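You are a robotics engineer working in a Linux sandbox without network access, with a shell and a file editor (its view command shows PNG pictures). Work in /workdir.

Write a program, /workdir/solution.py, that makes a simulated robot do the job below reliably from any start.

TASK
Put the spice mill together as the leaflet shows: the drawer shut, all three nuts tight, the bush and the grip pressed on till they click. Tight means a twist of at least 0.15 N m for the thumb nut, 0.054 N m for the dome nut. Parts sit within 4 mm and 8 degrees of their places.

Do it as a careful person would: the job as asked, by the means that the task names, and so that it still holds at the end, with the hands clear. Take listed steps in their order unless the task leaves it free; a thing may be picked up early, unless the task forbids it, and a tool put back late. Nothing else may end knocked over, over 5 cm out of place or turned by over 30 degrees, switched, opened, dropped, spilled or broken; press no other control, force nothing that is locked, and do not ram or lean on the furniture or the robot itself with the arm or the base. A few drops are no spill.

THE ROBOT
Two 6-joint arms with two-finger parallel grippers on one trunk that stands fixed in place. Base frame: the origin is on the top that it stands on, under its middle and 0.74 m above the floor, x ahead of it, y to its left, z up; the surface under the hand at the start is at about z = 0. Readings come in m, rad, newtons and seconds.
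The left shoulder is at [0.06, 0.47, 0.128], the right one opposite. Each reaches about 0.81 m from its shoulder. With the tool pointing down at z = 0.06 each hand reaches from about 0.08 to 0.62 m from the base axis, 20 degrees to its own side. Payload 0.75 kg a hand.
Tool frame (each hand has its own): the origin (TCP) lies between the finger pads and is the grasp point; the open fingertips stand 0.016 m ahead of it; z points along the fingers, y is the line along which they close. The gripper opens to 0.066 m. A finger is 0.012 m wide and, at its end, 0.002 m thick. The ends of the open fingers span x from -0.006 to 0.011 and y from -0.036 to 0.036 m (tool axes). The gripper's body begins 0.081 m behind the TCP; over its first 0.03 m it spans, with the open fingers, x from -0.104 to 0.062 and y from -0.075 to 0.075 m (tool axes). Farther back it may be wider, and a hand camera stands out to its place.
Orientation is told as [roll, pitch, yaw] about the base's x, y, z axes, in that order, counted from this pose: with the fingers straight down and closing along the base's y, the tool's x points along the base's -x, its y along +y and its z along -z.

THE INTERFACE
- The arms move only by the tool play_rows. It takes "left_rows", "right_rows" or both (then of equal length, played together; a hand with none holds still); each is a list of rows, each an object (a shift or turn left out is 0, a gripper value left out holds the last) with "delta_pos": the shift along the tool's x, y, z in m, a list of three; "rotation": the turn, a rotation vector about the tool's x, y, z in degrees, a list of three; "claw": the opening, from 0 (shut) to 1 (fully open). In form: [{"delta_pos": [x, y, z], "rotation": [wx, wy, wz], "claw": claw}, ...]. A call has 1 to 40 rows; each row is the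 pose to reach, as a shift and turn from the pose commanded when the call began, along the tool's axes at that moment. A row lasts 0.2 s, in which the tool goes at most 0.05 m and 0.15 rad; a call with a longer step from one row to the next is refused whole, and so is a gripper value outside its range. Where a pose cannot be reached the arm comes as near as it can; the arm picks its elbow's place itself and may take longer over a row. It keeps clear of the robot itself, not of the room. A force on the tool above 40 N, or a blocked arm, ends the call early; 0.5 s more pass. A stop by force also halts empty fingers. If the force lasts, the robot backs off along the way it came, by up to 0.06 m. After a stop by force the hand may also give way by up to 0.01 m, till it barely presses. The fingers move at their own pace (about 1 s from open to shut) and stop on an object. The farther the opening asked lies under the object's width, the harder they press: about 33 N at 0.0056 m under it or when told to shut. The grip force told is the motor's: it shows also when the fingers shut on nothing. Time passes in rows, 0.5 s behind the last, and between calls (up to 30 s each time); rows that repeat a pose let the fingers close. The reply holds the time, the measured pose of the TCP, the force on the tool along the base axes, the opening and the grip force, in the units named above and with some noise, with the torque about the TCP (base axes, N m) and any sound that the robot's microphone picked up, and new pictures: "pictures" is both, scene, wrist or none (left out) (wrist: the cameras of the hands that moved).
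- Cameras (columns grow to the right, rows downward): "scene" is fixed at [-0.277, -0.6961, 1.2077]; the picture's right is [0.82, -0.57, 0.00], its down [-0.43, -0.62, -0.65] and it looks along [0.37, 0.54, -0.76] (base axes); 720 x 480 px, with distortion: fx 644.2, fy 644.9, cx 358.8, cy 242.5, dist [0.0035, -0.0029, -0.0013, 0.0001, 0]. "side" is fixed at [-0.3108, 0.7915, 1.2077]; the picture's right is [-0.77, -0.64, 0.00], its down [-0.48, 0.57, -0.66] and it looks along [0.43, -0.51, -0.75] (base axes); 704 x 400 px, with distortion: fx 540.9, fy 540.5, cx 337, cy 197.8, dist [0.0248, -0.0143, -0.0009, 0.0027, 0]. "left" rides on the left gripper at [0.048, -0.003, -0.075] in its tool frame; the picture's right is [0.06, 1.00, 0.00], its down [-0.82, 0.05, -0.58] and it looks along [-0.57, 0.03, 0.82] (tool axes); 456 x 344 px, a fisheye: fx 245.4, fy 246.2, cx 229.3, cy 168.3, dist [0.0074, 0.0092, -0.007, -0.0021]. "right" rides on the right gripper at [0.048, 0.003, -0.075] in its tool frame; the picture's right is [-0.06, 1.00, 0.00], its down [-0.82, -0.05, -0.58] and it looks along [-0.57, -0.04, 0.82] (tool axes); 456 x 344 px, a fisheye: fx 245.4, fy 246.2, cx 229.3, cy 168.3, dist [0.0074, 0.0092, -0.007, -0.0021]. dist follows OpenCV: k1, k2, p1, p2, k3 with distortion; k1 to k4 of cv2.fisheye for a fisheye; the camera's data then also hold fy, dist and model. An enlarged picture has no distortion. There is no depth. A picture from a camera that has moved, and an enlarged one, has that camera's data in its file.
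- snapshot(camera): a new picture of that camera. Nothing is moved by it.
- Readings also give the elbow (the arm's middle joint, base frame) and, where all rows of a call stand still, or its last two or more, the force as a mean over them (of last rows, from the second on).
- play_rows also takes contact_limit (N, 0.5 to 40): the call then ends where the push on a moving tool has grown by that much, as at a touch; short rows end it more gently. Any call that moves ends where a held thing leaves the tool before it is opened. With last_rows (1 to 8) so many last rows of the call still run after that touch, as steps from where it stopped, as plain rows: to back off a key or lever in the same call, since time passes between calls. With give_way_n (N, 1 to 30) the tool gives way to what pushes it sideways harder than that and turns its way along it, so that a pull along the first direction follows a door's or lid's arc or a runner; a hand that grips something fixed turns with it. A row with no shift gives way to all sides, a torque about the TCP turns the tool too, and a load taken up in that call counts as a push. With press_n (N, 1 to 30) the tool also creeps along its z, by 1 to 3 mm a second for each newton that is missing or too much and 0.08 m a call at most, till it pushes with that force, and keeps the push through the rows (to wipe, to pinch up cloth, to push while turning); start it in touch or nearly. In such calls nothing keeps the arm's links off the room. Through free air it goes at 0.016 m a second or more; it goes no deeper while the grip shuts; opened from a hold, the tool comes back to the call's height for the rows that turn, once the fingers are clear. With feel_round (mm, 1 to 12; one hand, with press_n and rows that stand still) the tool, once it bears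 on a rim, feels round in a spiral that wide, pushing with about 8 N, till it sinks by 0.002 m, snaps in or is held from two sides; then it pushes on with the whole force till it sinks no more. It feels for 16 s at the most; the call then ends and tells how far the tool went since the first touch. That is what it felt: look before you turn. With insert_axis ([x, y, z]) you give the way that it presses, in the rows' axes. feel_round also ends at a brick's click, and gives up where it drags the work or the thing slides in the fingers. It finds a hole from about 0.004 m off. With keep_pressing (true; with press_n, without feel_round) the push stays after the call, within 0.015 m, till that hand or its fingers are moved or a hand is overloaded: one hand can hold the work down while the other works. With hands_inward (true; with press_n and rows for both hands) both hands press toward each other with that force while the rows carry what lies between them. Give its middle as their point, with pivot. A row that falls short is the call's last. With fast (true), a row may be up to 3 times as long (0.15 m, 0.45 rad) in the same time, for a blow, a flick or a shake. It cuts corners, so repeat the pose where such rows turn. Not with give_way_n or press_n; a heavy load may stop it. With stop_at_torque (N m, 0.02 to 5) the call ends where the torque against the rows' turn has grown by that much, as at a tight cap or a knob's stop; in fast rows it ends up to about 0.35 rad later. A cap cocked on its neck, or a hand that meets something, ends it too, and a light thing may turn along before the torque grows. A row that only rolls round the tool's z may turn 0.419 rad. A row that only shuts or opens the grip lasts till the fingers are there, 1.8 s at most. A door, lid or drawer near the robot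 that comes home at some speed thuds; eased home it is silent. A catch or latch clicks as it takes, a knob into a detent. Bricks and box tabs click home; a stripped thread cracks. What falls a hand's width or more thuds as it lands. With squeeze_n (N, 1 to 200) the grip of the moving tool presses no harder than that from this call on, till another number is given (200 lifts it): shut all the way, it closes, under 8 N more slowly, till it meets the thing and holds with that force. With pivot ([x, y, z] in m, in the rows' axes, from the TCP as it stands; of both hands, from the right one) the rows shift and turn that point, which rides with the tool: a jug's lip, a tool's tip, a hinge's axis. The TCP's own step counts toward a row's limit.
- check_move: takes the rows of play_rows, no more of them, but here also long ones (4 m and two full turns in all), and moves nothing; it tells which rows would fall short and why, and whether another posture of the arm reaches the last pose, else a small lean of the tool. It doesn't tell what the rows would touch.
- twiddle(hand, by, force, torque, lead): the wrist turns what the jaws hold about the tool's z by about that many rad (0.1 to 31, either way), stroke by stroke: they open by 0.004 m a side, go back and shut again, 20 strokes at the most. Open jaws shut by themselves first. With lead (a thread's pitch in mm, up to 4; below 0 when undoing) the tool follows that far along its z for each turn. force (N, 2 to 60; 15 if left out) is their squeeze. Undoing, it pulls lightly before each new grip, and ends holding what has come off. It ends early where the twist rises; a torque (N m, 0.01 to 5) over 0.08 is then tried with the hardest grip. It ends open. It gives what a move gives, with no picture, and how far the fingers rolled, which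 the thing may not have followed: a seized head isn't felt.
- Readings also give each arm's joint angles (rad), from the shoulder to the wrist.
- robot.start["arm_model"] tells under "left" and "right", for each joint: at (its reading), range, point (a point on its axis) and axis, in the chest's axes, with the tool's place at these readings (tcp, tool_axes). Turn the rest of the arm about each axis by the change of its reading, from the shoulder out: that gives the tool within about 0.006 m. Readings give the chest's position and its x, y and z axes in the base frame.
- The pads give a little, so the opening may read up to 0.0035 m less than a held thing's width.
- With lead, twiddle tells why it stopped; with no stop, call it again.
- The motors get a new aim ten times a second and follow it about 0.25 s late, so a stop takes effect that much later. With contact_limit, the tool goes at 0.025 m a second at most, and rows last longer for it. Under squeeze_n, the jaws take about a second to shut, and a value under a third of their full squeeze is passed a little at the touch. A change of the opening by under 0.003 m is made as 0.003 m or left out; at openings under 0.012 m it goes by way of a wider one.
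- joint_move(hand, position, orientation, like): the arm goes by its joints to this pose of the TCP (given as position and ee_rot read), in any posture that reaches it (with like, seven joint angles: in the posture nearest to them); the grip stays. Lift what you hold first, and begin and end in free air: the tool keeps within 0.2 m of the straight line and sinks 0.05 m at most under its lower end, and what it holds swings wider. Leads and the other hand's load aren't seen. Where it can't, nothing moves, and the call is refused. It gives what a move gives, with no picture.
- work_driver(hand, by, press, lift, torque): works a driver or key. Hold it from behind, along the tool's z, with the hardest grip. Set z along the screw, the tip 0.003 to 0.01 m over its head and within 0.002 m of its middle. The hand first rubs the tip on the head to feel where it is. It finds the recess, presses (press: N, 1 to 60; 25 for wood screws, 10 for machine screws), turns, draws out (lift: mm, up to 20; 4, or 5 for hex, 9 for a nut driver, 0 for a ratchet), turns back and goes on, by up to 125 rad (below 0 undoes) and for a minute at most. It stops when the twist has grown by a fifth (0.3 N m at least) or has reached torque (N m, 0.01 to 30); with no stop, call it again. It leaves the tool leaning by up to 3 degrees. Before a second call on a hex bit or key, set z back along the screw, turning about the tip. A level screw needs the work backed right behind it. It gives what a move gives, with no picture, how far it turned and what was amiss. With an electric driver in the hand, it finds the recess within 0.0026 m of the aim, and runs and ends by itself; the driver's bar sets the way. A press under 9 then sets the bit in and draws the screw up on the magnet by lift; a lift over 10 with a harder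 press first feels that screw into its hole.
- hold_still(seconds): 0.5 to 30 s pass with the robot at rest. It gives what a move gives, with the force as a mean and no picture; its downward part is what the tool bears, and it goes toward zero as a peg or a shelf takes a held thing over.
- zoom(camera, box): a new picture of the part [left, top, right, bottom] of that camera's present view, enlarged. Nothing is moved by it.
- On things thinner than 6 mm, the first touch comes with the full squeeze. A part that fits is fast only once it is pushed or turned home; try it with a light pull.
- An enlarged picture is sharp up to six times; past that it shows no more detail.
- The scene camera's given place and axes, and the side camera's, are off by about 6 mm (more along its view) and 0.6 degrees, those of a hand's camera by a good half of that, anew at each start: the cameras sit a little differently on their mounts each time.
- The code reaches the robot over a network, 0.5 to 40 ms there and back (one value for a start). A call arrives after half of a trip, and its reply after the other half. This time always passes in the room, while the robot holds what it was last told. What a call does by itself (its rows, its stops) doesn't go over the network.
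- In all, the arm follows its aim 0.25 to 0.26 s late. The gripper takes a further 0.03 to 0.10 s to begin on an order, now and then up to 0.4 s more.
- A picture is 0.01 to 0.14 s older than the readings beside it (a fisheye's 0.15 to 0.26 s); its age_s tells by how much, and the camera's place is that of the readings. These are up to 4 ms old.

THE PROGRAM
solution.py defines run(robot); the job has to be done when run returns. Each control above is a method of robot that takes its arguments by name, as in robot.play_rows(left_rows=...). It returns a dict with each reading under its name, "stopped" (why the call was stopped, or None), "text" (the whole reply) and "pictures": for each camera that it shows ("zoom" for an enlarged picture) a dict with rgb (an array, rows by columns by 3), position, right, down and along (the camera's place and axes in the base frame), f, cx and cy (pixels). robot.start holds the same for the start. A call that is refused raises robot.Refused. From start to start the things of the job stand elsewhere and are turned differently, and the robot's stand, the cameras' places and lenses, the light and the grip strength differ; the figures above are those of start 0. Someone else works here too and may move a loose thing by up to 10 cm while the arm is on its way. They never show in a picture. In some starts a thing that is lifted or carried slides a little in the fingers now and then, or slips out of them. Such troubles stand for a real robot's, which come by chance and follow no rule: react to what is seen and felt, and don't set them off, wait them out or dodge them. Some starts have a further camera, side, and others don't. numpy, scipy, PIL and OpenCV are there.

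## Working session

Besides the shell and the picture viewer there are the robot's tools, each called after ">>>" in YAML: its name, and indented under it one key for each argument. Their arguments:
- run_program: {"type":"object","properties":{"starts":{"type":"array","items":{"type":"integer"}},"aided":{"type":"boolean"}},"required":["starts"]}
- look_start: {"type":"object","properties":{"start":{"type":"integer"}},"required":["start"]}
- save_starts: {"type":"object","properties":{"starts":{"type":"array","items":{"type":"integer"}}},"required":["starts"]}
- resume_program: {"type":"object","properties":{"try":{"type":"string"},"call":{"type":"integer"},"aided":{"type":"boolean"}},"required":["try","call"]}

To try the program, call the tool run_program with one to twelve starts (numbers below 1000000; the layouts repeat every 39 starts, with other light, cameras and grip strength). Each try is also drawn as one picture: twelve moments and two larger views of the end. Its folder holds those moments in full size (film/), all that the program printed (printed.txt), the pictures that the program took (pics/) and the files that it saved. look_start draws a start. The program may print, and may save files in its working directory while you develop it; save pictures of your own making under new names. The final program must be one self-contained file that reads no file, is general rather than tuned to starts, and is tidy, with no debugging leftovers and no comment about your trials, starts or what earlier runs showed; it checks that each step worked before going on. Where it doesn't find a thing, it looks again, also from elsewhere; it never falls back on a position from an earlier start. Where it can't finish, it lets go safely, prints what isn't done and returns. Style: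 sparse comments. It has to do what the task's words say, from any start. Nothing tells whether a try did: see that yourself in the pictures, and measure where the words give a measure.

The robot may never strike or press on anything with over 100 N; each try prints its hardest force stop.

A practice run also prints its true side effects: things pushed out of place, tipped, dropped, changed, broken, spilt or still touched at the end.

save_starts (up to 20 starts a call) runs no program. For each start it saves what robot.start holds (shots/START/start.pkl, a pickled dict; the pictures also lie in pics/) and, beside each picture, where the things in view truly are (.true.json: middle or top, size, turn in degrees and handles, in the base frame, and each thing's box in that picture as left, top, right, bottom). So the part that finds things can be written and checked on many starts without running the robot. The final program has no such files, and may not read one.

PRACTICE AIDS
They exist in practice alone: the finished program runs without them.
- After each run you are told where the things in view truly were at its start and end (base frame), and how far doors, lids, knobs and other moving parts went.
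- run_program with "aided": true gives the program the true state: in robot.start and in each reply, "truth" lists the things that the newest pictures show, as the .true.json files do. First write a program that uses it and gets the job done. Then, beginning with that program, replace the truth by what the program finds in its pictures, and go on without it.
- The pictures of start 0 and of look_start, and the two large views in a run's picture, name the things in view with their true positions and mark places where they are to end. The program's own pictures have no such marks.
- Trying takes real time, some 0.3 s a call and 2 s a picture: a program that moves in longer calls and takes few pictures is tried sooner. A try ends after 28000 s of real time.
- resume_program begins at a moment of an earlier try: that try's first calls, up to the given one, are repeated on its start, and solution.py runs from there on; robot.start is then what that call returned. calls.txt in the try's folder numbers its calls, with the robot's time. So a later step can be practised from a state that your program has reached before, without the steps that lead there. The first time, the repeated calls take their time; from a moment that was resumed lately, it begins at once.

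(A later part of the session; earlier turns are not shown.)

```bash
cd /workdir; cat src/arm.py src/room.py
```

```text
# ---------------------------------------------------------------- arms

SHOULDER = {'left': np.array([0.06, 0.47, 0.128]), 'right': np.array([0.06, -0.47, 0.128])}
SIGN = {'left': -1, 'right': 1}
UPPER, FORE, WRIST, BEND = math.hypot(0.06, 0.3), 0.3, 0.1997, math.atan2(0.06, 0.3)
LOW = np.array([-2.9, -1.6, BEND + 0.1, -2.0, 0.15, -2.9])
HIGH = np.array([2.9, 1.15, 3.0, 2.0, 2.14, 2.9])
MOUNT = {'left': pose(rot(np.radians([-28.09, -26.46, 83.63])), [0.0479, -0.00295, -0.07475]),
         'right': pose(rot(np.radians([-26.87, -28.54, 90.21])), [0.0479, 0.0028, -0.0757])}
OPEN = 0.066
PAD = np.array([0.0023, 0.0, 0.016])


def links(side, q):
    """The tool's pose, the elbow, the wrist and the joints' axes."""
    s = SIGN[side]
    A = rz(s * q[0])
    elbow = SHOULDER[side] + A @ ry(q[1]) @ [0.06, 0, 0.3]
    B = A @ ry(q[1] + q[2])
    wrist = elbow + B[:, 2] * FORE
    C = B @ rz(s * q[3])
    R = C @ ry(q[4]) @ rz(s * q[5])
    axes = np.array([s * EZ, A[:, 1], A[:, 1], s * B[:, 2], C[:, 1], s * R[:, 2]])
    return pose(R, wrist + R[:, 2] * WRIST), elbow, wrist, axes


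def fk(side, q):
    return links(side, q)[0]


def jacobian(side, q, point):
    _, elbow, wrist, axes = links(side, q)
    on = np.array([SHOULDER[side], SHOULDER[side], elbow, wrist, wrist, wrist])
    return np.vstack([np.cross(axes, point - on).T, axes.T])


def ik(side, T):
    s = SIGN[side]
    w = T[:3, 3] - T[:3, 2] * WRIST - SHOULDER[side]
    h, r, d = bearing(w), math.hypot(w[0], w[1]), norm(w)
    if d > UPPER + FORE - 1e-4 or r < 0.06:
        return None
    q1 = math.atan2(r, w[2]) - math.acos((UPPER**2 + d * d - FORE**2) / (2 * UPPER * d)) - BEND
    q2 = math.pi - math.acos((UPPER**2 + FORE**2 - d * d) / (2 * UPPER * FORE)) + BEND
    M = (rz(h) @ ry(q1 + q2)).T @ T[:3, :3]
    q = np.array([s * h, q1, q2, s * bearing(M[:, 2]), math.acos(np.clip(M[2, 2], -1, 1)), s * math.atan2(M[2, 1], -M[2, 0])])
    return q if np.all(q >= LOW) and np.all(q <= HIGH) else None


def weight(side, q):
    """The torque of the arm's own weight on each joint."""
    T, elbow, wrist, axes = links(side, q)
    lumps = [(0.3 * SHOULDER[side] + 0.7 * elbow, 0.79), (0.4 * elbow + 0.6 * wrist, 0.73), (apply(T, [-0.008, 0, -0.1]), 0.72)]
    on = [SHOULDER[side], SHOULDER[side], elbow, wrist, wrist, wrist]
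    first = [0, 0, 1, 2, 2, 2]
    return np.array([9.81 * sum(m * ((p - o)[0] * a[1] - (p - o)[1] * a[0]) for p, m in lumps[k:]) for o, a, k in zip(on, axes, first)])


SAG = np.array([0, 2.8, 2.1, 0, 6.6, 0]) * 0.001
DRAG = np.array([2.2, 5.8, 8, 3, 2.7, 4]) * 0.001
DRAG_BY_LOAD = np.array([0, 1.0, 0, 0, 0, 0]) * 0.001
STIFFNESS = np.array([70, 320, 280, 75, 130, 10])
HOP = np.array([0, 0, 0.012])


def fingers(opening):
    """The two blades and their two carriers, as the camera sees them."""
    y = opening * 500 + 0.6
    carrier = ((27.8, -52), (26.4, -47.5), (22.7, -44.5), (-26.7, -52), (-21.7, -40), (16.3, -40), (-21.7, -85), (24.3, -85))
    blades = [Hull([(x, s * (y + t), 16) for x in (-2.9, 7.5) for t in (0, 1)]
                   + [(x, s * (y + t), -40) for x in (-20.2, 20.3) for t in (4.45, 21)]) for s in (1, -1)]
    return blades + [Hull([(x, s * (y + t), z) for x, z in carrier for t in (5.5, 22)]) for s in (1, -1)]


def root(H, mm, deg):
    return np.linalg.cholesky(np.linalg.inv(np.linalg.inv(H) + np.linalg.inv(info(mm, deg)))).T


class Arm:
    """Joint vectors are true angles, the readings plus self.zero; poses are in the room's frame."""

    def __init__(self, robot, side):
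        self.robot, self.side = robot, side
        self.base, self.zero, self.mount = np.eye(4), np.zeros(6), MOUNT[side]
        self.sent = self.wide = self.held = self.grasp = self.carrying = None
        self.mounts, self.sights, self.clicks = [], [], 0
        self.take(robot.start)

    @property
    def q(self):
        return self.read + self.zero

    @property
    def aim(self):
        return self.sent + self.zero

    @property
    def T(self):
        return self.at(self.q)

    @property
    def camera(self):
        return self.T @ self.mount

    @property
    def wound(self):
        return SIGN[self.side] * self.q[5]

    def at(self, q):
        return self.base @ fk(self.side, q)

    def solve(self, T):
        return ik(self.side, inv(self.base) @ T)

    def heading(self, p):
        return bearing(np.asarray(p)[:2] - apply(self.base, SHOULDER[self.side])[:2])

    def take(self, reply):
        s = self.side
        q = np.delete(np.array(reply[s + '_joint angles'], float), 2)
        R = Rotation.from_euler('xyz', reply[s + '_ee_rot']).as_matrix() @ DOWN
        T = fk(s, q)
        w = np.array([1e4] * 3 + [1e3] * 3)
        e = np.r_[reply[s + '_position'] - T[:3, 3], rotvec(R @ T[:3, :3].T)] * w
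        J = jacobian(s, q, T[:3, 3]) * w[:, None]
        self.read = q + np.linalg.solve(J.T @ J + np.eye(6) / 0.0015**2, J.T @ e)
        self.opening = reply[s + '_opening']
        self.force, self.torque = np.array(reply[s + '_contact_force']), np.array(reply[s + '_torque'])
        self.stopped = reply['stopped'] or ('out of reach' if 'out of reach' in reply['text'] else None)
        heard = ' '.join(line for line in reply['text'].splitlines() if line.startswith('heard'))
        self.clicks += heard.count('snap') - heard.count('pop')

    def lead(self, q, way):
        """How far the aim has to lie from q for joints that arrive there moving this way."""
        load = weight(self.side, q)
        return -SAG * load + way * (DRAG + DRAG_BY_LOAD * np.abs(load))

    def hold(self):
        """Aims at the present posture, so that the aim is known again."""
        self.sent = self.read + self.lead(self.q, 0)
        T = fk(self.side, self.sent)
        angles = Rotation.from_matrix(T[:3, :3] @ DOWN.T).as_euler('xyz')
        try:
            self.take(self.robot.joint_move(hand=self.side, position=T[:3, 3].tolist(), orientation=angles.tolist(),
                                            like=np.insert(self.sent, 2, 0).tolist()))
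        except self.robot.Refused:
            self.sent = self.read

    def send(self, aims, speed=1.0, claw=None, rest=0, **options):
        """Plays the way through these joint aims; tells whether it got to the end."""
        path, last = [], self.sent
        for aim in aims:
            aim = aim - self.zero
            probes = [fk(self.side, last + (aim - last) * t) for t in np.linspace(0, 1, 7)]
            steps = [offset(a, b) for a, b in zip(probes, probes[1:])]
            n = max(1, math.ceil(6 * max(max(norm(d[:3]) / 0.046, norm(d[3:]) / 0.14) for d in steps) / speed))
            path += [last + (aim - last) * (i + 1) / n for i in range(n)]
            last = aim
        path += [last] * rest
        while path:
            back = inv(fk(self.side, self.sent))
            rows = [back @ fk(self.side, q) for q in path[:40]]
            rows = [{'delta_pos': D[:3, 3].tolist(), 'rotation': np.degrees(rotvec(D[:3, :3])).tolist()} for D in rows]
            if claw is not None:
                self.carrying = None
                rows[0]['claw'] = float(np.clip(claw / OPEN, 0, 1))
            self.take(self.robot.play_rows(**{self.side + '_rows': rows}, **options))
            why, self.sent, path = self.stopped, path[:40][-1], path[40:]
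            if why:
                self.hold()
            if self.carrying and ('left the tool' in (why or '') or self.opening < 0.3 * self.carrying):
                self.carrying = None
                raise Trouble('the %s slipped out of the fingers' % self.held.kind.name)
            if why:
                self.stopped = why
                return False
        return True

    def go(self, path, **options):
        """Moves through these postures, allowing for sag and friction."""
        last, aims = self.q, [self.aim]
        for q in path:
            way = np.sign(q - last) * (np.abs(q - last) > 1e-4)
            aims.append(np.where(way == 0, aims[-1], q + self.lead(q, way)))
            last = q
        return self.send(aims[1:], **options)

    def relax(self):
        """Takes back the push on whatever the tool touches."""
        q = self.q
        self.send([np.clip(self.aim, q + self.lead(q, -0.7), q + self.lead(q, 0.7))], speed=0.3)

    def error(self, T, point):
        """What a point of the tool lacks in place and attitude, along the room's axes."""
        now = self.T
        return apply(T, point) - apply(now, point), rotvec(T[:3, :3] @ now[:3, :3].T)

    def sway(self, moves, point, **options):
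        """Takes the aim through these shifts and turns about a point of the tool, each counted from where it is now."""
        C = self.base @ fk(self.side, self.sent)
        pivot = apply(C, point)
        aims = [self.solve(shift(*pivot + step) @ pose(rot(turn)) @ shift(*-pivot) @ C) for step, turn in moves]
        if any(q is None for q in aims):
            raise Trouble('a pose is out of reach')
        return self.send([q + self.zero for q in aims], **options)

    def nudge(self, step, turn=(0, 0, 0), point=PAD, via=(), **options):
        return self.sway([(step + d, turn) for d in (*via, 0)], point, **options)

    def push(self, force, point=PAD):
        """Bears with this force on what a point of the tool touches."""
        q = self.q
        torque = jacobian(self.side, q, apply(fk(self.side, q), point))[:3].T @ (force @ self.base[:3, :3])
        return self.send([q + self.lead(q, 0) + torque / STIFFNESS], speed=0.25, rest=1)

    def settle(self, T, point=PAD, mm=0.5, deg=1.0, hop=HOP):
        """Closes in on T. Each correction comes with a hop, so that the joints' friction always acts the same way."""
        for k in range(16):
            step, turn = self.error(T, point)
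            slack = 1 + 0.1 * k
            square = norm(turn / deg) < slack * DEG
            if square and norm(step / mm) < slack * MM:
                return True
            if norm(self.force) > 17 or not self.nudge(step * [0.7, 0.7, 0.6], turn * (0 if square else 0.7), point, [hop]):
                self.relax()
                break
        return norm(self.error(T, point)[0]) < 0.003

    def line(self, T, start=None):
        """The postures along a straight way to T."""
        start = self.T if start is None else start
        d = offset(start, T)
        n = max(1, math.ceil(max(norm(d[:3]) / 0.02, norm(d[3:]) / 0.14)))
        path = [self.solve(moved(start, d * (i + 1) / n)) for i in range(n)]
        if any(q is None for q in path):
            raise Trouble('a pose is out of reach')
        return path

    def claw(self, opening, **options):
        self.send([self.aim], claw=opening, **options)

    def roll(self, angle, speed=2.8, **options):
        """Turns the wrist clockwise, after the fingers have done what the options ask."""
        return self.send([self.aim, self.aim + np.eye(6)[5] * SIGN[self.side] * angle], speed, **options)

    def wait(self, seconds=0.5):
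        self.take(self.robot.hold_still(seconds=seconds))

    def hand(self):
        return fingers(self.opening), inv(self.mount)

    def snapshot(self):
        self.wait()
        self.wide = View(self.robot.snapshot(camera=self.side)['pictures'][self.side])
        return self.wide

    def zoom(self, points, margin=0.0):
        """An enlarged picture that holds these points of the room."""
        self.wait()
        P = apply(inv(self.camera), points)
        px = self.wide.pixels(P)
        lo, hi = px.min(0), px.max(0)
        size = np.array([self.wide.w, self.wide.h]) - 1
        scale = self.wide.f[0] / norm(P.mean(0))
        half = np.clip((hi - lo) / 2 + margin * scale, max(0.045 * scale, 28), None)
        half = np.minimum(np.maximum(half, 0.7 * half.max()), size / 2)
        mid = np.clip((lo + hi) / 2, half, size - half)
        box = np.r_[mid - half, mid + half].round().astype(int).tolist()
        return View(self.robot.zoom(camera=self.side, box=box)['pictures']['zoom'])

    def gaze(self, target, azimuth, slant, distance, roll=0.0):
        """The tool pose whose camera sees the target in the upper half of its picture."""
        R = attitude(azimuth, slant - 22 * DEG, roll)
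        eye = np.asarray(target) - distance * R @ ry(-22 * DEG) @ EZ
        return pose(R, eye - R @ self.mount[:3, 3])

    def see_fingers(self, view):
        """Measures how the camera sits on the hand from the outline of the open fingers."""
        shape, nominal = fingers(self.opening), inv(MOUNT[self.side])
        blades, carriers, fits = shape[:2], shape[2:], []
        for dz in np.arange(-12, 13, 4) * MM:
            T0 = shift(z=-dz) @ nominal
            T = pose(T0[:3, :3], coarse(view, blades, T0, [(carriers, T0)], 35, 2)[0][:3, 3])
            fits.append(refine(view, blades, T, (nominal, info(6, 0.4)), [(carriers, T)], (6, 3, 2), only=True))
        self.mounts.append(max(fits, key=lambda fit: fit[2]))
        best = sorted(self.mounts, key=lambda fit: -fit[2])[:3]
        self.mount = moved(MOUNT[self.side], np.median([offset(MOUNT[self.side], inv(T)) for T, _, _ in best], 0))
        self.finger_fit = inv(self.mount), root(best[0][1], 0.3, 0.2)

    def calibrate(self, nominal):
        """Fits base, joint zeros and camera mount to the sights of the mill; returns the sights' misfits."""
        S = shift(*SHOULDER[self.side])
        spread = np.r_[np.array([20, 20, 3]) * MM, np.array([0.3, 0.3, 3, 0.2, 0.2, 3, 2, 5]) * DEG, [5 * MM] * 3, [0.4 * DEG] * 3]

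        def misfit(x):
            self.base, self.zero = nominal @ moved(S, x[:6]) @ inv(S), np.r_[0, x[6:11]]
            self.mount = moved(MOUNT[self.side], x[11:])
            rows = [A @ offset(T, inv(self.at(read + self.zero) @ self.mount)) for read, T, A in self.sights]
            return np.concatenate([*rows, self.finger_fit[1] @ offset(self.finger_fit[0], inv(self.mount)), x / spread])

        x = np.zeros(17)
        for k in range(7):
            r = misfit(x)
            J = np.stack([misfit(x + 1e-6 * e) - r for e in np.eye(17)], 1) / 1e-6
            w = np.r_[1 / np.sqrt(1 + r[:-17]**2 / (4 if k > 1 else 1e4)), np.ones(17)]
            x = x - np.linalg.solve((J.T * w) @ J, J.T @ (w * r))
        return np.linalg.norm(misfit(x)[:6 * len(self.sights)].reshape(-1, 6), axis=1)


# ---------------------------------------------------------------- clearance

def finger_points():
    rows = []
    for z in (16, 10, 3, -5, -14, -23, -32, -42, -54, -67, -80):
        t = min(1.2, (16 - z) / 56)
        half, inner, outer = 5.5 + 15 * t, 0.6 + 4 * t, min(2 + 20 * t, 23)
        rows += [(2.3 * max(0, 1 - t) + x, y, z) for x in np.linspace(-half, half, 3 if t < 0.5 else 5) for y in (inner, outer)]
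    return np.array(rows) * MM


FINGER = finger_points()
PALM = np.array([(x, y, -96, 16) for x in (-9, 9) for y in range(-60, 61, 20)]
                + [(50, 0, -84, 15), (32, 0, -96, 10), (-86, 0, -116, 35), (-45, 0, -130, 20)]
                + [(0, 0, z, 40) for z in (-135, -170, -200)]) * MM


def hand_balls(opening):
    """The hand as rows of x, y, z and radius in the tool's frame."""
    F = as_balls(FINGER + [0, opening / 2, 0])
    return np.vstack([F, F * [1, -1, 1, 1], PALM])


class Block:
    """An obstacle: a box, or a cylinder along its z where no y is given (mm)."""

    def __init__(self, x, y, z, at=(0, 0), T=np.eye(4)):
        self.round = y is None
        x, y = ((-x, x), (-x, x)) if self.round else (x, y)
        spans = np.array([x, y, z], float) * MM
        self.half = (spans[:, 1] - spans[:, 0]) / 2
        self.T = T @ pose(None, spans.mean(1) + np.r_[at, 0] * MM)

    def placed(self, T):
        other = Block.__new__(Block)
        other.round, other.half, other.T = self.round, self.half, T @ self.T
        return other

    def distance(self, P):
        L = np.abs((P - self.T[:3, 3]) @ self.T[:3, :3])
        d = np.c_[np.hypot(L[:, 0], L[:, 1]), L[:, 2]] - self.half[1:] if self.round else L - self.half
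        return np.linalg.norm(np.maximum(d, 0), axis=1) + np.minimum(d.max(1), 0)

    def hides(self, eye, P, margin):
        """Which of the points lie behind the block, seen from the eye."""
        near, far = 0, 1
        for R in (self.T[:3, :3] @ rz(a * DEG) for a in ((0, 30, 60) if self.round else (0,))):
            t = (np.multiply.outer([[-1], [1]], self.half + margin) - (eye - self.T[:3, 3]) @ R) / ((P - eye) @ R + 1e-12)
            near, far = np.maximum(near, t.min(0).max(1)), np.minimum(far, t.max(0).min(1))
        return near < far

    def points(self):
        x, y, z = (np.linspace(-h, h, math.ceil(h / 0.008) + 1) for h in self.half)
        a = np.arange(12) * math.pi / 6
        flat = np.c_[np.cos(a), np.sin(a)] * x[-1] if self.round else itertools.product(x, y)
        return apply(self.T, [(*p, h) for p in flat for h in z])


def as_balls(P):
    return np.c_[P, np.zeros(len(P))]


def clearance(balls, blocks, enough=0.04):
    """The least gap between balls and blocks, as far as it is under enough."""
    P, r = balls[:, :3], balls[:, 3]
    apart = np.linalg.norm(P - np.array([b.T[:3, 3] for b in blocks])[:, None], axis=2) - r
    apart -= np.linalg.norm([b.half for b in blocks], axis=1)[:, None]
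    least = enough
    for i in np.flatnonzero(apart.min(1) < enough):
        near = apart[i] < least
        if near.any():
            least = min(least, (blocks[i].distance(P[near]) - r[near]).min())
    return least


def bar(a, b, radius):
    axis = unit(b - a)
    turn = rz(bearing(axis)) @ ry(math.acos(np.clip(axis[2], -1, 1)))
    return Block(radius, None, (-radius / 2, norm(b - a) / MM + radius / 2), T=pose(turn, a))


def arm_balls(arm, q, hand):
    T, elbow, wrist, _ = links(arm.side, q)
    T, (elbow, wrist) = arm.base @ T, apply(arm.base, [elbow, wrist])
    t = np.linspace(0, 1, 7)[:, None]
    return np.vstack([np.c_[apply(T, hand[:, :3]), hand[:, 3]], np.c_[elbow + (wrist - elbow) * t, np.full(7, 0.045)]])


def arm_blocks(arm):
    _, elbow, wrist, _ = links(arm.side, arm.q)
    shoulder, elbow, wrist = apply(arm.base, [SHOULDER[arm.side], elbow, wrist])
    reach = arm.opening * 500 + 24
    hand = [Block((-28, 28), (-reach, reach), (-81, -30)), Block((-16, 18), (12 - reach, reach - 12), (-30, 16)),
            Block((-117, 66), (-31, 31), (-148, -68)), Block((-26, 26), (-76, 76), (-112, -80)), Block(42, None, (-240, -110))]
    return [bar(shoulder, elbow, 70), bar(elbow, wrist, 48)] + [b.placed(arm.T) for b in hand]


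TABLE = Block((-2000, 2000), (-2000, 2000), (-500, 0))
FIXTURES = [Block(54, None, (0, 80)), Block(36, None, (0, 700), T=pose(ry(-20 * DEG))),
            *(Block(r, None, z, 1000 * p[:2]) for p in SHOULDER.values() for r, z in ((108, (0, 22)), (62, (0, 170))))]


def route(arm, goal, blocks, hand, margin=0.02):
    """Postures that take the arm to the goal, clear of the blocks."""
    start = arm.q
    gap = lambda q: clearance(arm_balls(arm, q, hand), blocks, margin)
    ends = [(arm.at(q)[:3, 3], gap(q) - 0.002) for q in (start, goal)]
    length = lambda a, b: np.abs(a - b) @ [0.5, 0.5, 0.4, 0.15, 0.2, 0.1]

    def free(a, b):
        for t in np.linspace(0, 1, math.ceil(length(a, b) / 0.02) + 2)[1:-1]:
            q = a + (b - a) * t
            p = arm.at(q)[:3, 3]
            if gap(q) < min(margin, *(least + 0.2 * norm(p - end) for end, least in ends)):
                return False
        return True

    if free(start, goal):
        return [goal]
    chance = np.random.default_rng(0)
    raised = [arm.solve(shift(z=h) @ arm.at(q)) for q in (start, goal) for h in (0.03, 0.07, 0.13)]
    mixed = [start + (goal - start) * chance.random() + chance.normal(0, [0.2, 0.35, 0.3, 0.15, 0.3, 0.15]) for _ in range(150)]
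    vias = [q for q in raised + mixed if q is not None and np.all(q > LOW) and np.all(q < HIGH) and gap(q) >= margin]
    vias.sort(key=lambda q: length(start, q) + length(q, goal))
    outs, ins = [], []
    for via in vias:
        out, back = free(start, via), free(via, goal)
        if out and back:
            return [via, goal]
        pairs = [(via, b) for b in ins[:8]] if out else [(a, via) for a in outs[:8]] if back else []
        for a, b in pairs:
            if free(a, b):
                return [a, b, goal]
        (outs if out else ins if back else []).append(via)
    raise Trouble('no free way for the %s arm' % arm.side)
```

```bash
cd /workdir; cat src/parts.py src/scene.py
```

```text
# ---------------------------------------------------------------- the parts

POSTS = (62, -62)
LENGTH = 0.137
ACROSS = (85, -85, 95, -95, 110, -110, 125, -125, 140, -140)
FRAME = [box((-58, 58), (-79, 79), (76, 88)), tube(23.1, 28, 88, 94.5)]
FRAME += [Lathe([(0, 88), (6.85, 88), (6.85, 132.3), (2.7, 132.3), (2.7, 150.4), (1.7, 151.4), (0, 151.4)], (0, y, 0), soft=(4, 5)) for y in POSTS]
FRAME += [box((-49.7, 46), (s * 30.9, s * 57.2), (12, 76)) for s in (1, -1)]
FRAME += [Lathe([(0, 12), (4, 12), (4, 14.4), (0, 14.4)], (x, y, 0), soft=(2,)) for x in (48.5, -54.2) for y in (72, -72)]
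PLINTH = [box((-67, 61), (-84, 84), (0, 12))]
FRAME_BLOCKS = [Block((-67, 61), (-84, 84), (0, 14)), Block((-51, 47), (-58, 58), (0, 88)), Block((-58, 58), (-79, 79), (76, 88)),
                Block(28, None, (88, 94.5))] + [Block(r, None, (88, z), (0, y)) for y in POSTS for r, z in ((7, 132.3), (3, 151.4))]


def turns(n):
    return [pose(rz(2 * math.pi * i / n)) for i in range(n)]


def pinch(point, R, depth):
    """The tool's pose that has the point (mm) so deep between the fingertips."""
    return pose(R, np.array(point) * MM - R @ (PAD - depth * MM * EZ))


def astride(point, floor, best, azimuth=0, leans=(0, 5, 10, 15, 20, 25, 30, 40)):
    """Grasps from above with the fingertips just over the floor, each with a cost."""
    return [(pinch(point, attitude(azimuth * DEG, lean * DEG), (point[2] - floor - 5.2 * abs(math.sin(lean * DEG))) / math.cos(lean * DEG)),
             abs(lean - best) / 10) for lean in leans]


def coaxial(height, floor):
    """Grasps of a nut in which the wrist's axis runs through its middle."""
    return [(G @ shift(PAD[0]), 4 * cost) for G, cost in astride((0, 0, height), floor, 0, leans=(0, 3, 5, 7, 9, 12))]


def crosswise(heights, depths, best, leans=(-70, -60, -50, -40, -30, 40, 50, 60, 70, 80)):
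    """Grasps of a part that lies on its side; the leans are those of the tool once the part is upright."""
    return [(pinch((0, 0, z), attitude(0, lean * DEG), depth), abs((lean if best < 90 else abs(lean)) - best) / 15 + i / 2 + j / 2)
            for lean in leans for i, z in enumerate(heights) for j, depth in enumerate(depths)]


def lying(tilt, middle, height):
    return shift(z=height * MM) @ pose(ry(tilt * DEG)) @ shift(z=-middle * MM)


class Kind:
    """A sort of part. Its grasps suit its seat; those in also serve only to move it on the table."""

    def __init__(self, name, shape, blocks, width, grasps, also=(), rest=np.eye(4), round=True):
        self.name, self.shape, self.blocks, self.width, self.grasps = name, shape, blocks, width * MM, grasps
        self.holds = [*grasps, *also]
        self.rest, self.round = rest, round
        self.points = np.vstack([b.points() for b in blocks])
        self.middle = (self.points.min(0) + self.points.max(0)) / 2
        self.radius = np.linalg.norm(self.points - self.middle, axis=1).max()


def turned(name, profile, width, grasps, soft=(), **more):
    r, z = np.max(profile, 0)
    more.setdefault('blocks', [Block(r, None, (0, z))])
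    return Kind(name, [Lathe(profile, soft=soft)], width=width, grasps=grasps, **more)


DRAWER = Kind(
    'drawer',
    [box((-7.3, 0), (-31.7, 31.7), (0.3, 41.7)), box((82, 86), (-25.7, 25.7), (0, 34)), box((0, 84), (-25.7, 25.7), (0, 3)),
     Lathe([(0, 0), (5.1, 0), (5.1, 8.4), (10.5, 11.4), (10.5, 19.6), (9, 21.1), (0, 21.1)], (-7.3, 0, 22.2), ry(-90 * DEG), soft=(4, 5))]
    + [Hull([(x, s * y, z) for x, y in ((0, 29.6), (77, 29.6), (86, 26.9), (86, 25.7), (0, 25.7)) for z in (0, 36.2)]) for s in (1, -1)],
    [Block((-8, 0), (-32, 32), (0, 42)), Block((0, 86), (-29.6, 29.6), (0, 36.2)), Block((-28.5, -8), (-10.5, 10.5), (12, 33))],
    20, astride((-23, 0, 22.2), 10, 10, leans=range(-15, 41, 5)), round=False)
SPINDLE = turned(
    'spindle', [(0, 0), (2.2, 0), (3.5, 1.8), (3.5, 21), (14.8, 21), (6.9, 43.1), (4.95, 43.1), (4.95, 115), (4.2, 115), (4.2, 127),
                (3.1, 127), (3.1, 136), (2.1, 137), (0, 137)], 9.6, crosswise((90, 105, 75), (5, 3), -50), soft=(2, 7, 8, 11),
    blocks=[Block(3.5, None, (0, 21)), Block(14.8, None, (21, 28)), Block(11, None, (28, 43)), Block(5, None, (43, 137))],
    rest=lying(96, 68.5, 10.6), also=crosswise((60, 80), (4,), 90, ACROSS))
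RING = turned('ring', [(16.9, 0), (23, 0), (23, 18.8), (16.9, 18.8)], 45, astride((0, 0, 14.5), 8.5, 25))
HOPPER = turned(
    'hopper', [(23.9, 0), (26.2, 0), (26.2, 14.1), (39.3, 35.2), (36.65, 35.2), (23.9, 14)], 2.5,
    [(pinch((-34.1, 0, 29), attitude(0, 32 * DEG, s * 90 * DEG) @ ry(a * DEG), 8), abs(a) / 20) for s in (1, -1) for a in (0, -20, 20)],
    blocks=[Block(26.2, None, (0, 15)), Block(33, None, (15, 26)), Block(39.3, None, (26, 35.3))])
BRIDGE = Kind(
    'bridge',
    [tube(7.76, 13.9, 0, 10.8)] + [s for k in (1, -1) for s in (tube(3.74, 11, 0, 8.9, (k * 62, 0, 0)), box((k * 12, k * 53.6), (-7.5, 7.5), (0, 8.85)))],
    [Block((-62, 62), (-7.5, 7.5), (0, 9)), Block(13.9, None, (0, 11)), Block(11, None, (0, 9), (62, 0)), Block(11, None, (0, 9), (-62, 0))],
    15, astride((-26, 0, 6), 1.5, 20) + [(G, cost + 3) for G, cost in astride((30, 0, 6), 1.5, 0, leans=(0, -10))], round=False)
THUMB_NUT = turned('thumb nut', [(3.4, 0), (7, 0), (7, 4.8), (13.4, 4.8), (13.4, 14), (3.4, 14)], 26.5, coaxial(9.5, 4.5),
                   also=astride((0, 0, 9.5), 4, 15, leans=(15, 25, 40)))
BUSH = turned('bush', [(5.3, 0), (7.5, 0), (7.5, 7.7), (12.55, 7.7), (12.55, 16.6), (5.3, 16.6)], 24.5, astride((0, 0, 13), 8.5, 10))
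SPACER = turned('spacer', [(5.6, 0), (10, 0), (10, 11), (6.6, 11), (5.6, 9.8)], 19.5, astride((0, 0, 7), 1.5, 10))
COLLAR = turned('collar', [(5.65, 0), (20, 0), (20, 8.6), (6.65, 8.6), (5.65, 7.4)], 39, astride((0, 0, 5.5), 1.5, 10))
CRANK = Kind(
    'crank',
    [Lathe([(0, 0), (11.95, 0), (11.95, 11.3), (0, 11.3)]), box((-3.8, 3.8), (-3.8, 3.8), (11.2, 11.32)), box((10, 73), (-5.6, 5.6), (0, 7.95)),
     Lathe([(0, 0), (9.95, 0), (9.95, 8), (3, 8), (3, 23), (2, 24), (0, 24)], (80.3, 0, 0), soft=(4,))],
    [Block(12, None, (0, 11.3)), Block((0, 80), (-5.6, 5.6), (0, 8)), Block(10, None, (0, 8), (80.3, 0)), Block(3, None, (0, 24), (80.3, 0))],
    23, astride((0, 0, 7), 2.5, 10, leans=(-20, -10, 0, 5, 10, 15, 20, 30)), round=False)
DOME_NUT = turned('dome nut', [(0, 0), (10.8, 0), (10.8, 12), (9, 12), (9, 14.2), (6.6, 17.5), (0, 19)], 21.5, coaxial(7.5, 2),
                  soft=(4, 5), also=astride((0, 0, 7.5), 2, 15, leans=(15, 25, 40)))
GRIP = turned('grip', [(2.8, 0), (11, 0), (12.3, 13.3), (14.2, 26.2), (11.3, 33.4), (0, 33.4), (0, 15), (2.8, 15)], 27.6,
              crosswise((24,), (7, 4), -50), soft=(2, 3), rest=lying(84.5, 17, 11.8), also=crosswise((24,), (6,), 90, ACROSS))
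WOOD = Kind('spindle block', [box((-35, 35), (-35, 35), (0, 22))], [Block((-35, 35), (-35, 35), (0, 22))], 70, [], round=False)
KINDS = [DRAWER, SPINDLE, RING, HOPPER, BRIDGE, THUMB_NUT, BUSH, SPACER, COLLAR, CRANK, DOME_NUT, GRIP, WOOD]


class Part:
    def __init__(self, kind, T):
        self.kind, self.T = kind, T
        self.fitted = False

    @property
    def middle(self):
        return apply(self.T, self.kind.middle)

    def blocks(self):
        return [b.placed(self.T) for b in self.kind.blocks]


# ---------------------------------------------------------------- seeing

HEART = np.array([0, 0, 0.07])
BACK = Block((0, 200), (-350, 350), (0, 300), T=shift(0.14) @ pose(ry(26 * DEG)))


def post(arm, heading, reach, height, lean=0.0):
    """A posture by the hand's bearing from its own shoulder, counted toward the other arm (degrees)."""
    a = heading * DEG * SIGN[arm.side]
    place = [*(SHOULDER[arm.side][:2] + reach * np.array([math.cos(a), math.sin(a)])), height]
    return ik(arm.side, pose(attitude(a, lean * DEG), place))


def fit(view, shape, T, others, mm, deg, R, reach=0):
    """Fits a pose known to within mm and deg along the axes in which R is its attitude."""
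    start = T
    if reach:
        start = pose(T[:3, :3], coarse(view, shape, T, others, reach * MM * view.f[0] / norm(T[:3, 3]))[0][:3, 3])
    return refine(view, shape, start, (T, info(np.array(mm), np.array(deg), R)), others, (10, 6, 4, 3))


def flats(view, T):
    """For each degree of turn, how clearly the upper edges of the spindle's square show round the pose T."""
    eye, scores = unit(inv(T)[:2, 3]), np.zeros(90)
    out, along = np.meshgrid(np.arange(2.6, 4.7, 0.1), np.arange(-3, 3.1, 0.25), indexing='ij')
    P = np.c_[out.ravel(), along.ravel(), np.zeros(out.size)] * MM
    for a in range(360):
        R = rz(a * DEG)
        profile = view.sample(view.log, view.pixels(apply(T, P @ R.T))).reshape(*out.shape, 3).mean(1)
        scores[a % 90] += (np.diff(profile, axis=0)**2).sum() * np.clip((R[:2, 0] @ eye - 0.2) / 0.3, 0, 1)
    return scores / scores.mean()


def seek_frame(view, T0, others):
    """The mill's frame in a picture, from a guess that may be some centimetres and degrees off."""
    shape, up = FRAME + PLINTH, T0[:3, 2]
    for reach in (140, 50):
        tries = [coarse(view, shape, pose(rz(a), (0, 0, dz)) @ T0, others, reach)
                 for dz in (-0.025, 0, 0.025) for a in np.arange(-2, 3) * 0.06]
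        T = max(tries, key=lambda t: t[1])[0]
        seen, guessed = apply(T, HEART), apply(T0, HEART)
        T0 = shift(*seen * (guessed @ up) / (seen @ up) - guessed) @ T0
    for size, scale in ((1, 3), (1, 3), (0.5, 2), (0.5, 2)):
        C = shift(*apply(T, HEART))
        moves = [np.zeros(6)] + [s * size * d for d in np.diag([0, 0, 0.015, 0.07, 0.07, 0.035])[2:] for s in (1, -1)]
        T = max((coarse(view, shape, moved(C, d) @ inv(C) @ T, others, 16, scale) for d in moves), key=lambda t: t[1])[0]
    return refine(view, FRAME, T, (T0, info(30, 6)), others, (8, 6, 4, 3, 2))


class Scene:
    """What is known of the room. Once the mill is found, its frame is the room's."""

    def __init__(self, robot):
        self.arms = [Arm(robot, side) for side in ('left', 'right')]
        self.origin = np.eye(4)
        self.parts, self.fixed, self.square, self.lost_near = [], list(FIXTURES), np.zeros(90), None

    def other(self, arm):
        return self.arms[arm is self.arms[0]]

    def obstacles(self, skip=()):
        return self.fixed + [b for p in self.parts if p not in skip for b in p.blocks()]

    def blocks(self, arm):
        return self.obstacles([arm.held]) + arm_blocks(self.other(arm))

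    def bodies(self, arm, point, skip=None):
        """All that can hide something near the point from the arm's camera."""
        C = inv(arm.camera)
        near = [p for p in self.parts if p is not skip and norm((apply(self.place(p), p.kind.middle) - point)[:2]) < 0.2]
        return [arm.hand(), (FRAME + PLINTH, C)] + [(p.kind.shape, C @ self.place(p)) for p in near]

    def place(self, part):
        return next((arm.T @ inv(arm.grasp) for arm in self.arms if arm.held is part), part.T)

    def travel(self, arm, q, **options):
        hand = hand_balls(max(arm.opening, options.get('claw', 0)))
        if arm.held:
            hand = np.vstack([hand, as_balls(apply(inv(arm.grasp), arm.held.kind.points))])
        for _ in range(3):
            if arm.go(route(arm, q, self.blocks(arm) + [TABLE], hand), rest=2, **options):
                return
        raise Trouble('the %s arm was stopped: %s' % (arm.side, arm.stopped))

    def free(self, arm, q):
        return clearance(arm_balls(arm, q, hand_balls(OPEN)), self.obstacles() + [TABLE]) > 0.03

    def park(self, arm):
        q = post(arm, 0, 0.2, 0.27)
        if np.abs(arm.q - q).max() > 0.1:
            self.travel(arm, q)

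    def dark_patch(self, arm):
        """Where on the table the arm's picture shows the most dark wood."""
        x, y = np.meshgrid(np.arange(0.1, 0.6, 0.01), np.arange(-0.45, 0.45, 0.01))
        P = np.c_[x.ravel(), y.ravel(), np.full(x.size, 0.06)]
        px = arm.wide.pixels(apply(inv(arm.camera), P))
        colour = arm.wide.sample(arm.wide.log, px)
        colour -= np.median(arm.wide.log[:100, 100:-100], (0, 1))
        dark = (colour[:, 1] < -0.35) & (colour[:, 0] - colour[:, 1] > 0.08) & arm.wide.inside(px)
        mass = cv2.GaussianBlur(dark.reshape(x.shape).astype(np.float32), (0, 0), 4)
        return mass.max(), P[mass.argmax()] * [1, 1, 0]

    def find_mill(self):
        for heading in (60, 35, 80):
            found = []
            for arm in self.arms:
                self.travel(arm, post(arm, heading, 0.22, 0.28, 18))
                arm.see_fingers(arm.snapshot())
                mass, spot = self.dark_patch(arm)
                found.append((mass / norm(spot - SHOULDER[arm.side]), spot, arm))
            for _, spot, arm in sorted(found, key=lambda f: -f[0]):
                q = arm.solve(arm.gaze(spot + HEART, arm.heading(spot), 45 * DEG, 0.33))
                if q is None:
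                    continue
                self.travel(arm, q)
                T, _, score = seek_frame(arm.zoom([spot + HEART], 0.15), inv(arm.camera) @ shift(*spot), [arm.hand()])
                if score > 0.22:
                    W = arm.camera @ T
                    return pose(rz(bearing(W[:3, 0])), W[:3, 3] * [1, 1, 0])
        raise Trouble('the mill was not found')

    def calibrate(self, arm):
        """Looks at the mill from several sides to learn the arm's true geometry."""
        shots = []
        for swing, slant, distance, roll in ((0, 45, 0.32, 0), (-25, 45, 0.3, 17), (25, 45, 0.3, -17), (0, 65, 0.33, 0), (0, 28, 0.28, 0),
                                             (-12, 35, 0.26, -30), (12, 58, 0.26, 30), (0, 55, 0.38, 0), (-15, 60, 0.38, 0)):
            q = arm.solve(arm.gaze(HEART, arm.heading(HEART) + swing * DEG, slant * DEG, distance, roll * DEG))
            if q is None or not self.free(arm, q):
                continue
            self.travel(arm, q)
            if len(arm.mounts) < 4:
                arm.see_fingers(arm.snapshot())
            view = arm.zoom([HEART], 0.135)
            T, H, score = seek_frame(view, inv(arm.camera), [arm.hand()])
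            if score > 0.22:
                shots.append((arm.read, view))
                arm.sights.append((arm.read, T, root(H, 0.25, 0.1)))
                arm.calibrate(self.origin)
            if len(shots) == 6:
                break
        if len(shots) < 3:
            raise Trouble('the %s camera does not see the mill well enough' % arm.side)
        arm.sights = []
        for read, view in shots:
            T = inv(arm.at(read + arm.zero) @ arm.mount)
            T, H, _ = refine(view, FRAME, T, (T, info(20, 4)), [arm.hand()], (6, 4, 3, 2))
            arm.sights.append((read, T, root(H, 0.25, 0.1)))
        arm.calibrate(self.origin)

    def anchor(self, origin):
        self.origin = origin
        self.fixed = [b.placed(origin) for b in FIXTURES] + FRAME_BLOCKS + [BACK]

    def settle_in(self):
        for arm in self.arms:
            arm.hold()
        self.anchor(inv(self.find_mill()))
        for arm in self.arms:
            arm.base = self.origin
        for arm in self.arms:
            self.park(self.other(arm))
            self.calibrate(arm)
        left, right = (apply(arm.base, SHOULDER[arm.side]) for arm in self.arms)
        self.anchor(pose(rz(bearing(left - right) - math.pi / 2), (left + right) * [0.5, 0.5, 0]) @ shift(-SHOULDER['left'][0]))
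        self.park(self.arms[1])

    def sight_frame(self, arm, point):
        """The correction that the mill's frame, seen round this point, asks for."""
        T0 = inv(arm.camera)
        hand, _, *parts = self.bodies(arm, point)
        T, _, score = fit(arm.zoom([point], 0.09), FRAME, T0, [hand, *parts], (0.7, 0.7, 0.3), (0.1, 0.1, 0.3), np.eye(3))
        return arm.camera @ T if score > 0.27 else np.eye(4)

    def sight_spindle(self, arm, spindle, play):
        """Finds how the spindle leans, its tip being within play (mm) of where it was."""
        C, others = inv(arm.camera), self.bodies(arm, HEART, spindle)
        view = arm.zoom(apply(spindle.T, [(0, 0, 0.1), (0, 0, LENGTH)]), (play + 10) * MM)
        grid = np.arange(-(play // 4), play // 4 + 1) * 4
        leans = [moved(spindle.T, np.r_[0, 0, 0, x, y, 0] * MM / LENGTH) for x in grid for y in grid if math.hypot(x, y) <= play]
        leans.sort(key=lambda T: -coarse(view, SPINDLE.shape, C @ T, others, 6)[1])
        prior = C @ spindle.T, info(np.array([0.5, 0.5, 0.3]), np.array([play / 3, play / 3, 1]))
        T, _, score = max((refine(view, SPINDLE.shape, C @ T, prior, others, (10, 6, 4, 3)) for T in leans[:3]), key=lambda r: r[2])
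        if score > 0.12:
            spindle.T = arm.camera @ T
        return view
```

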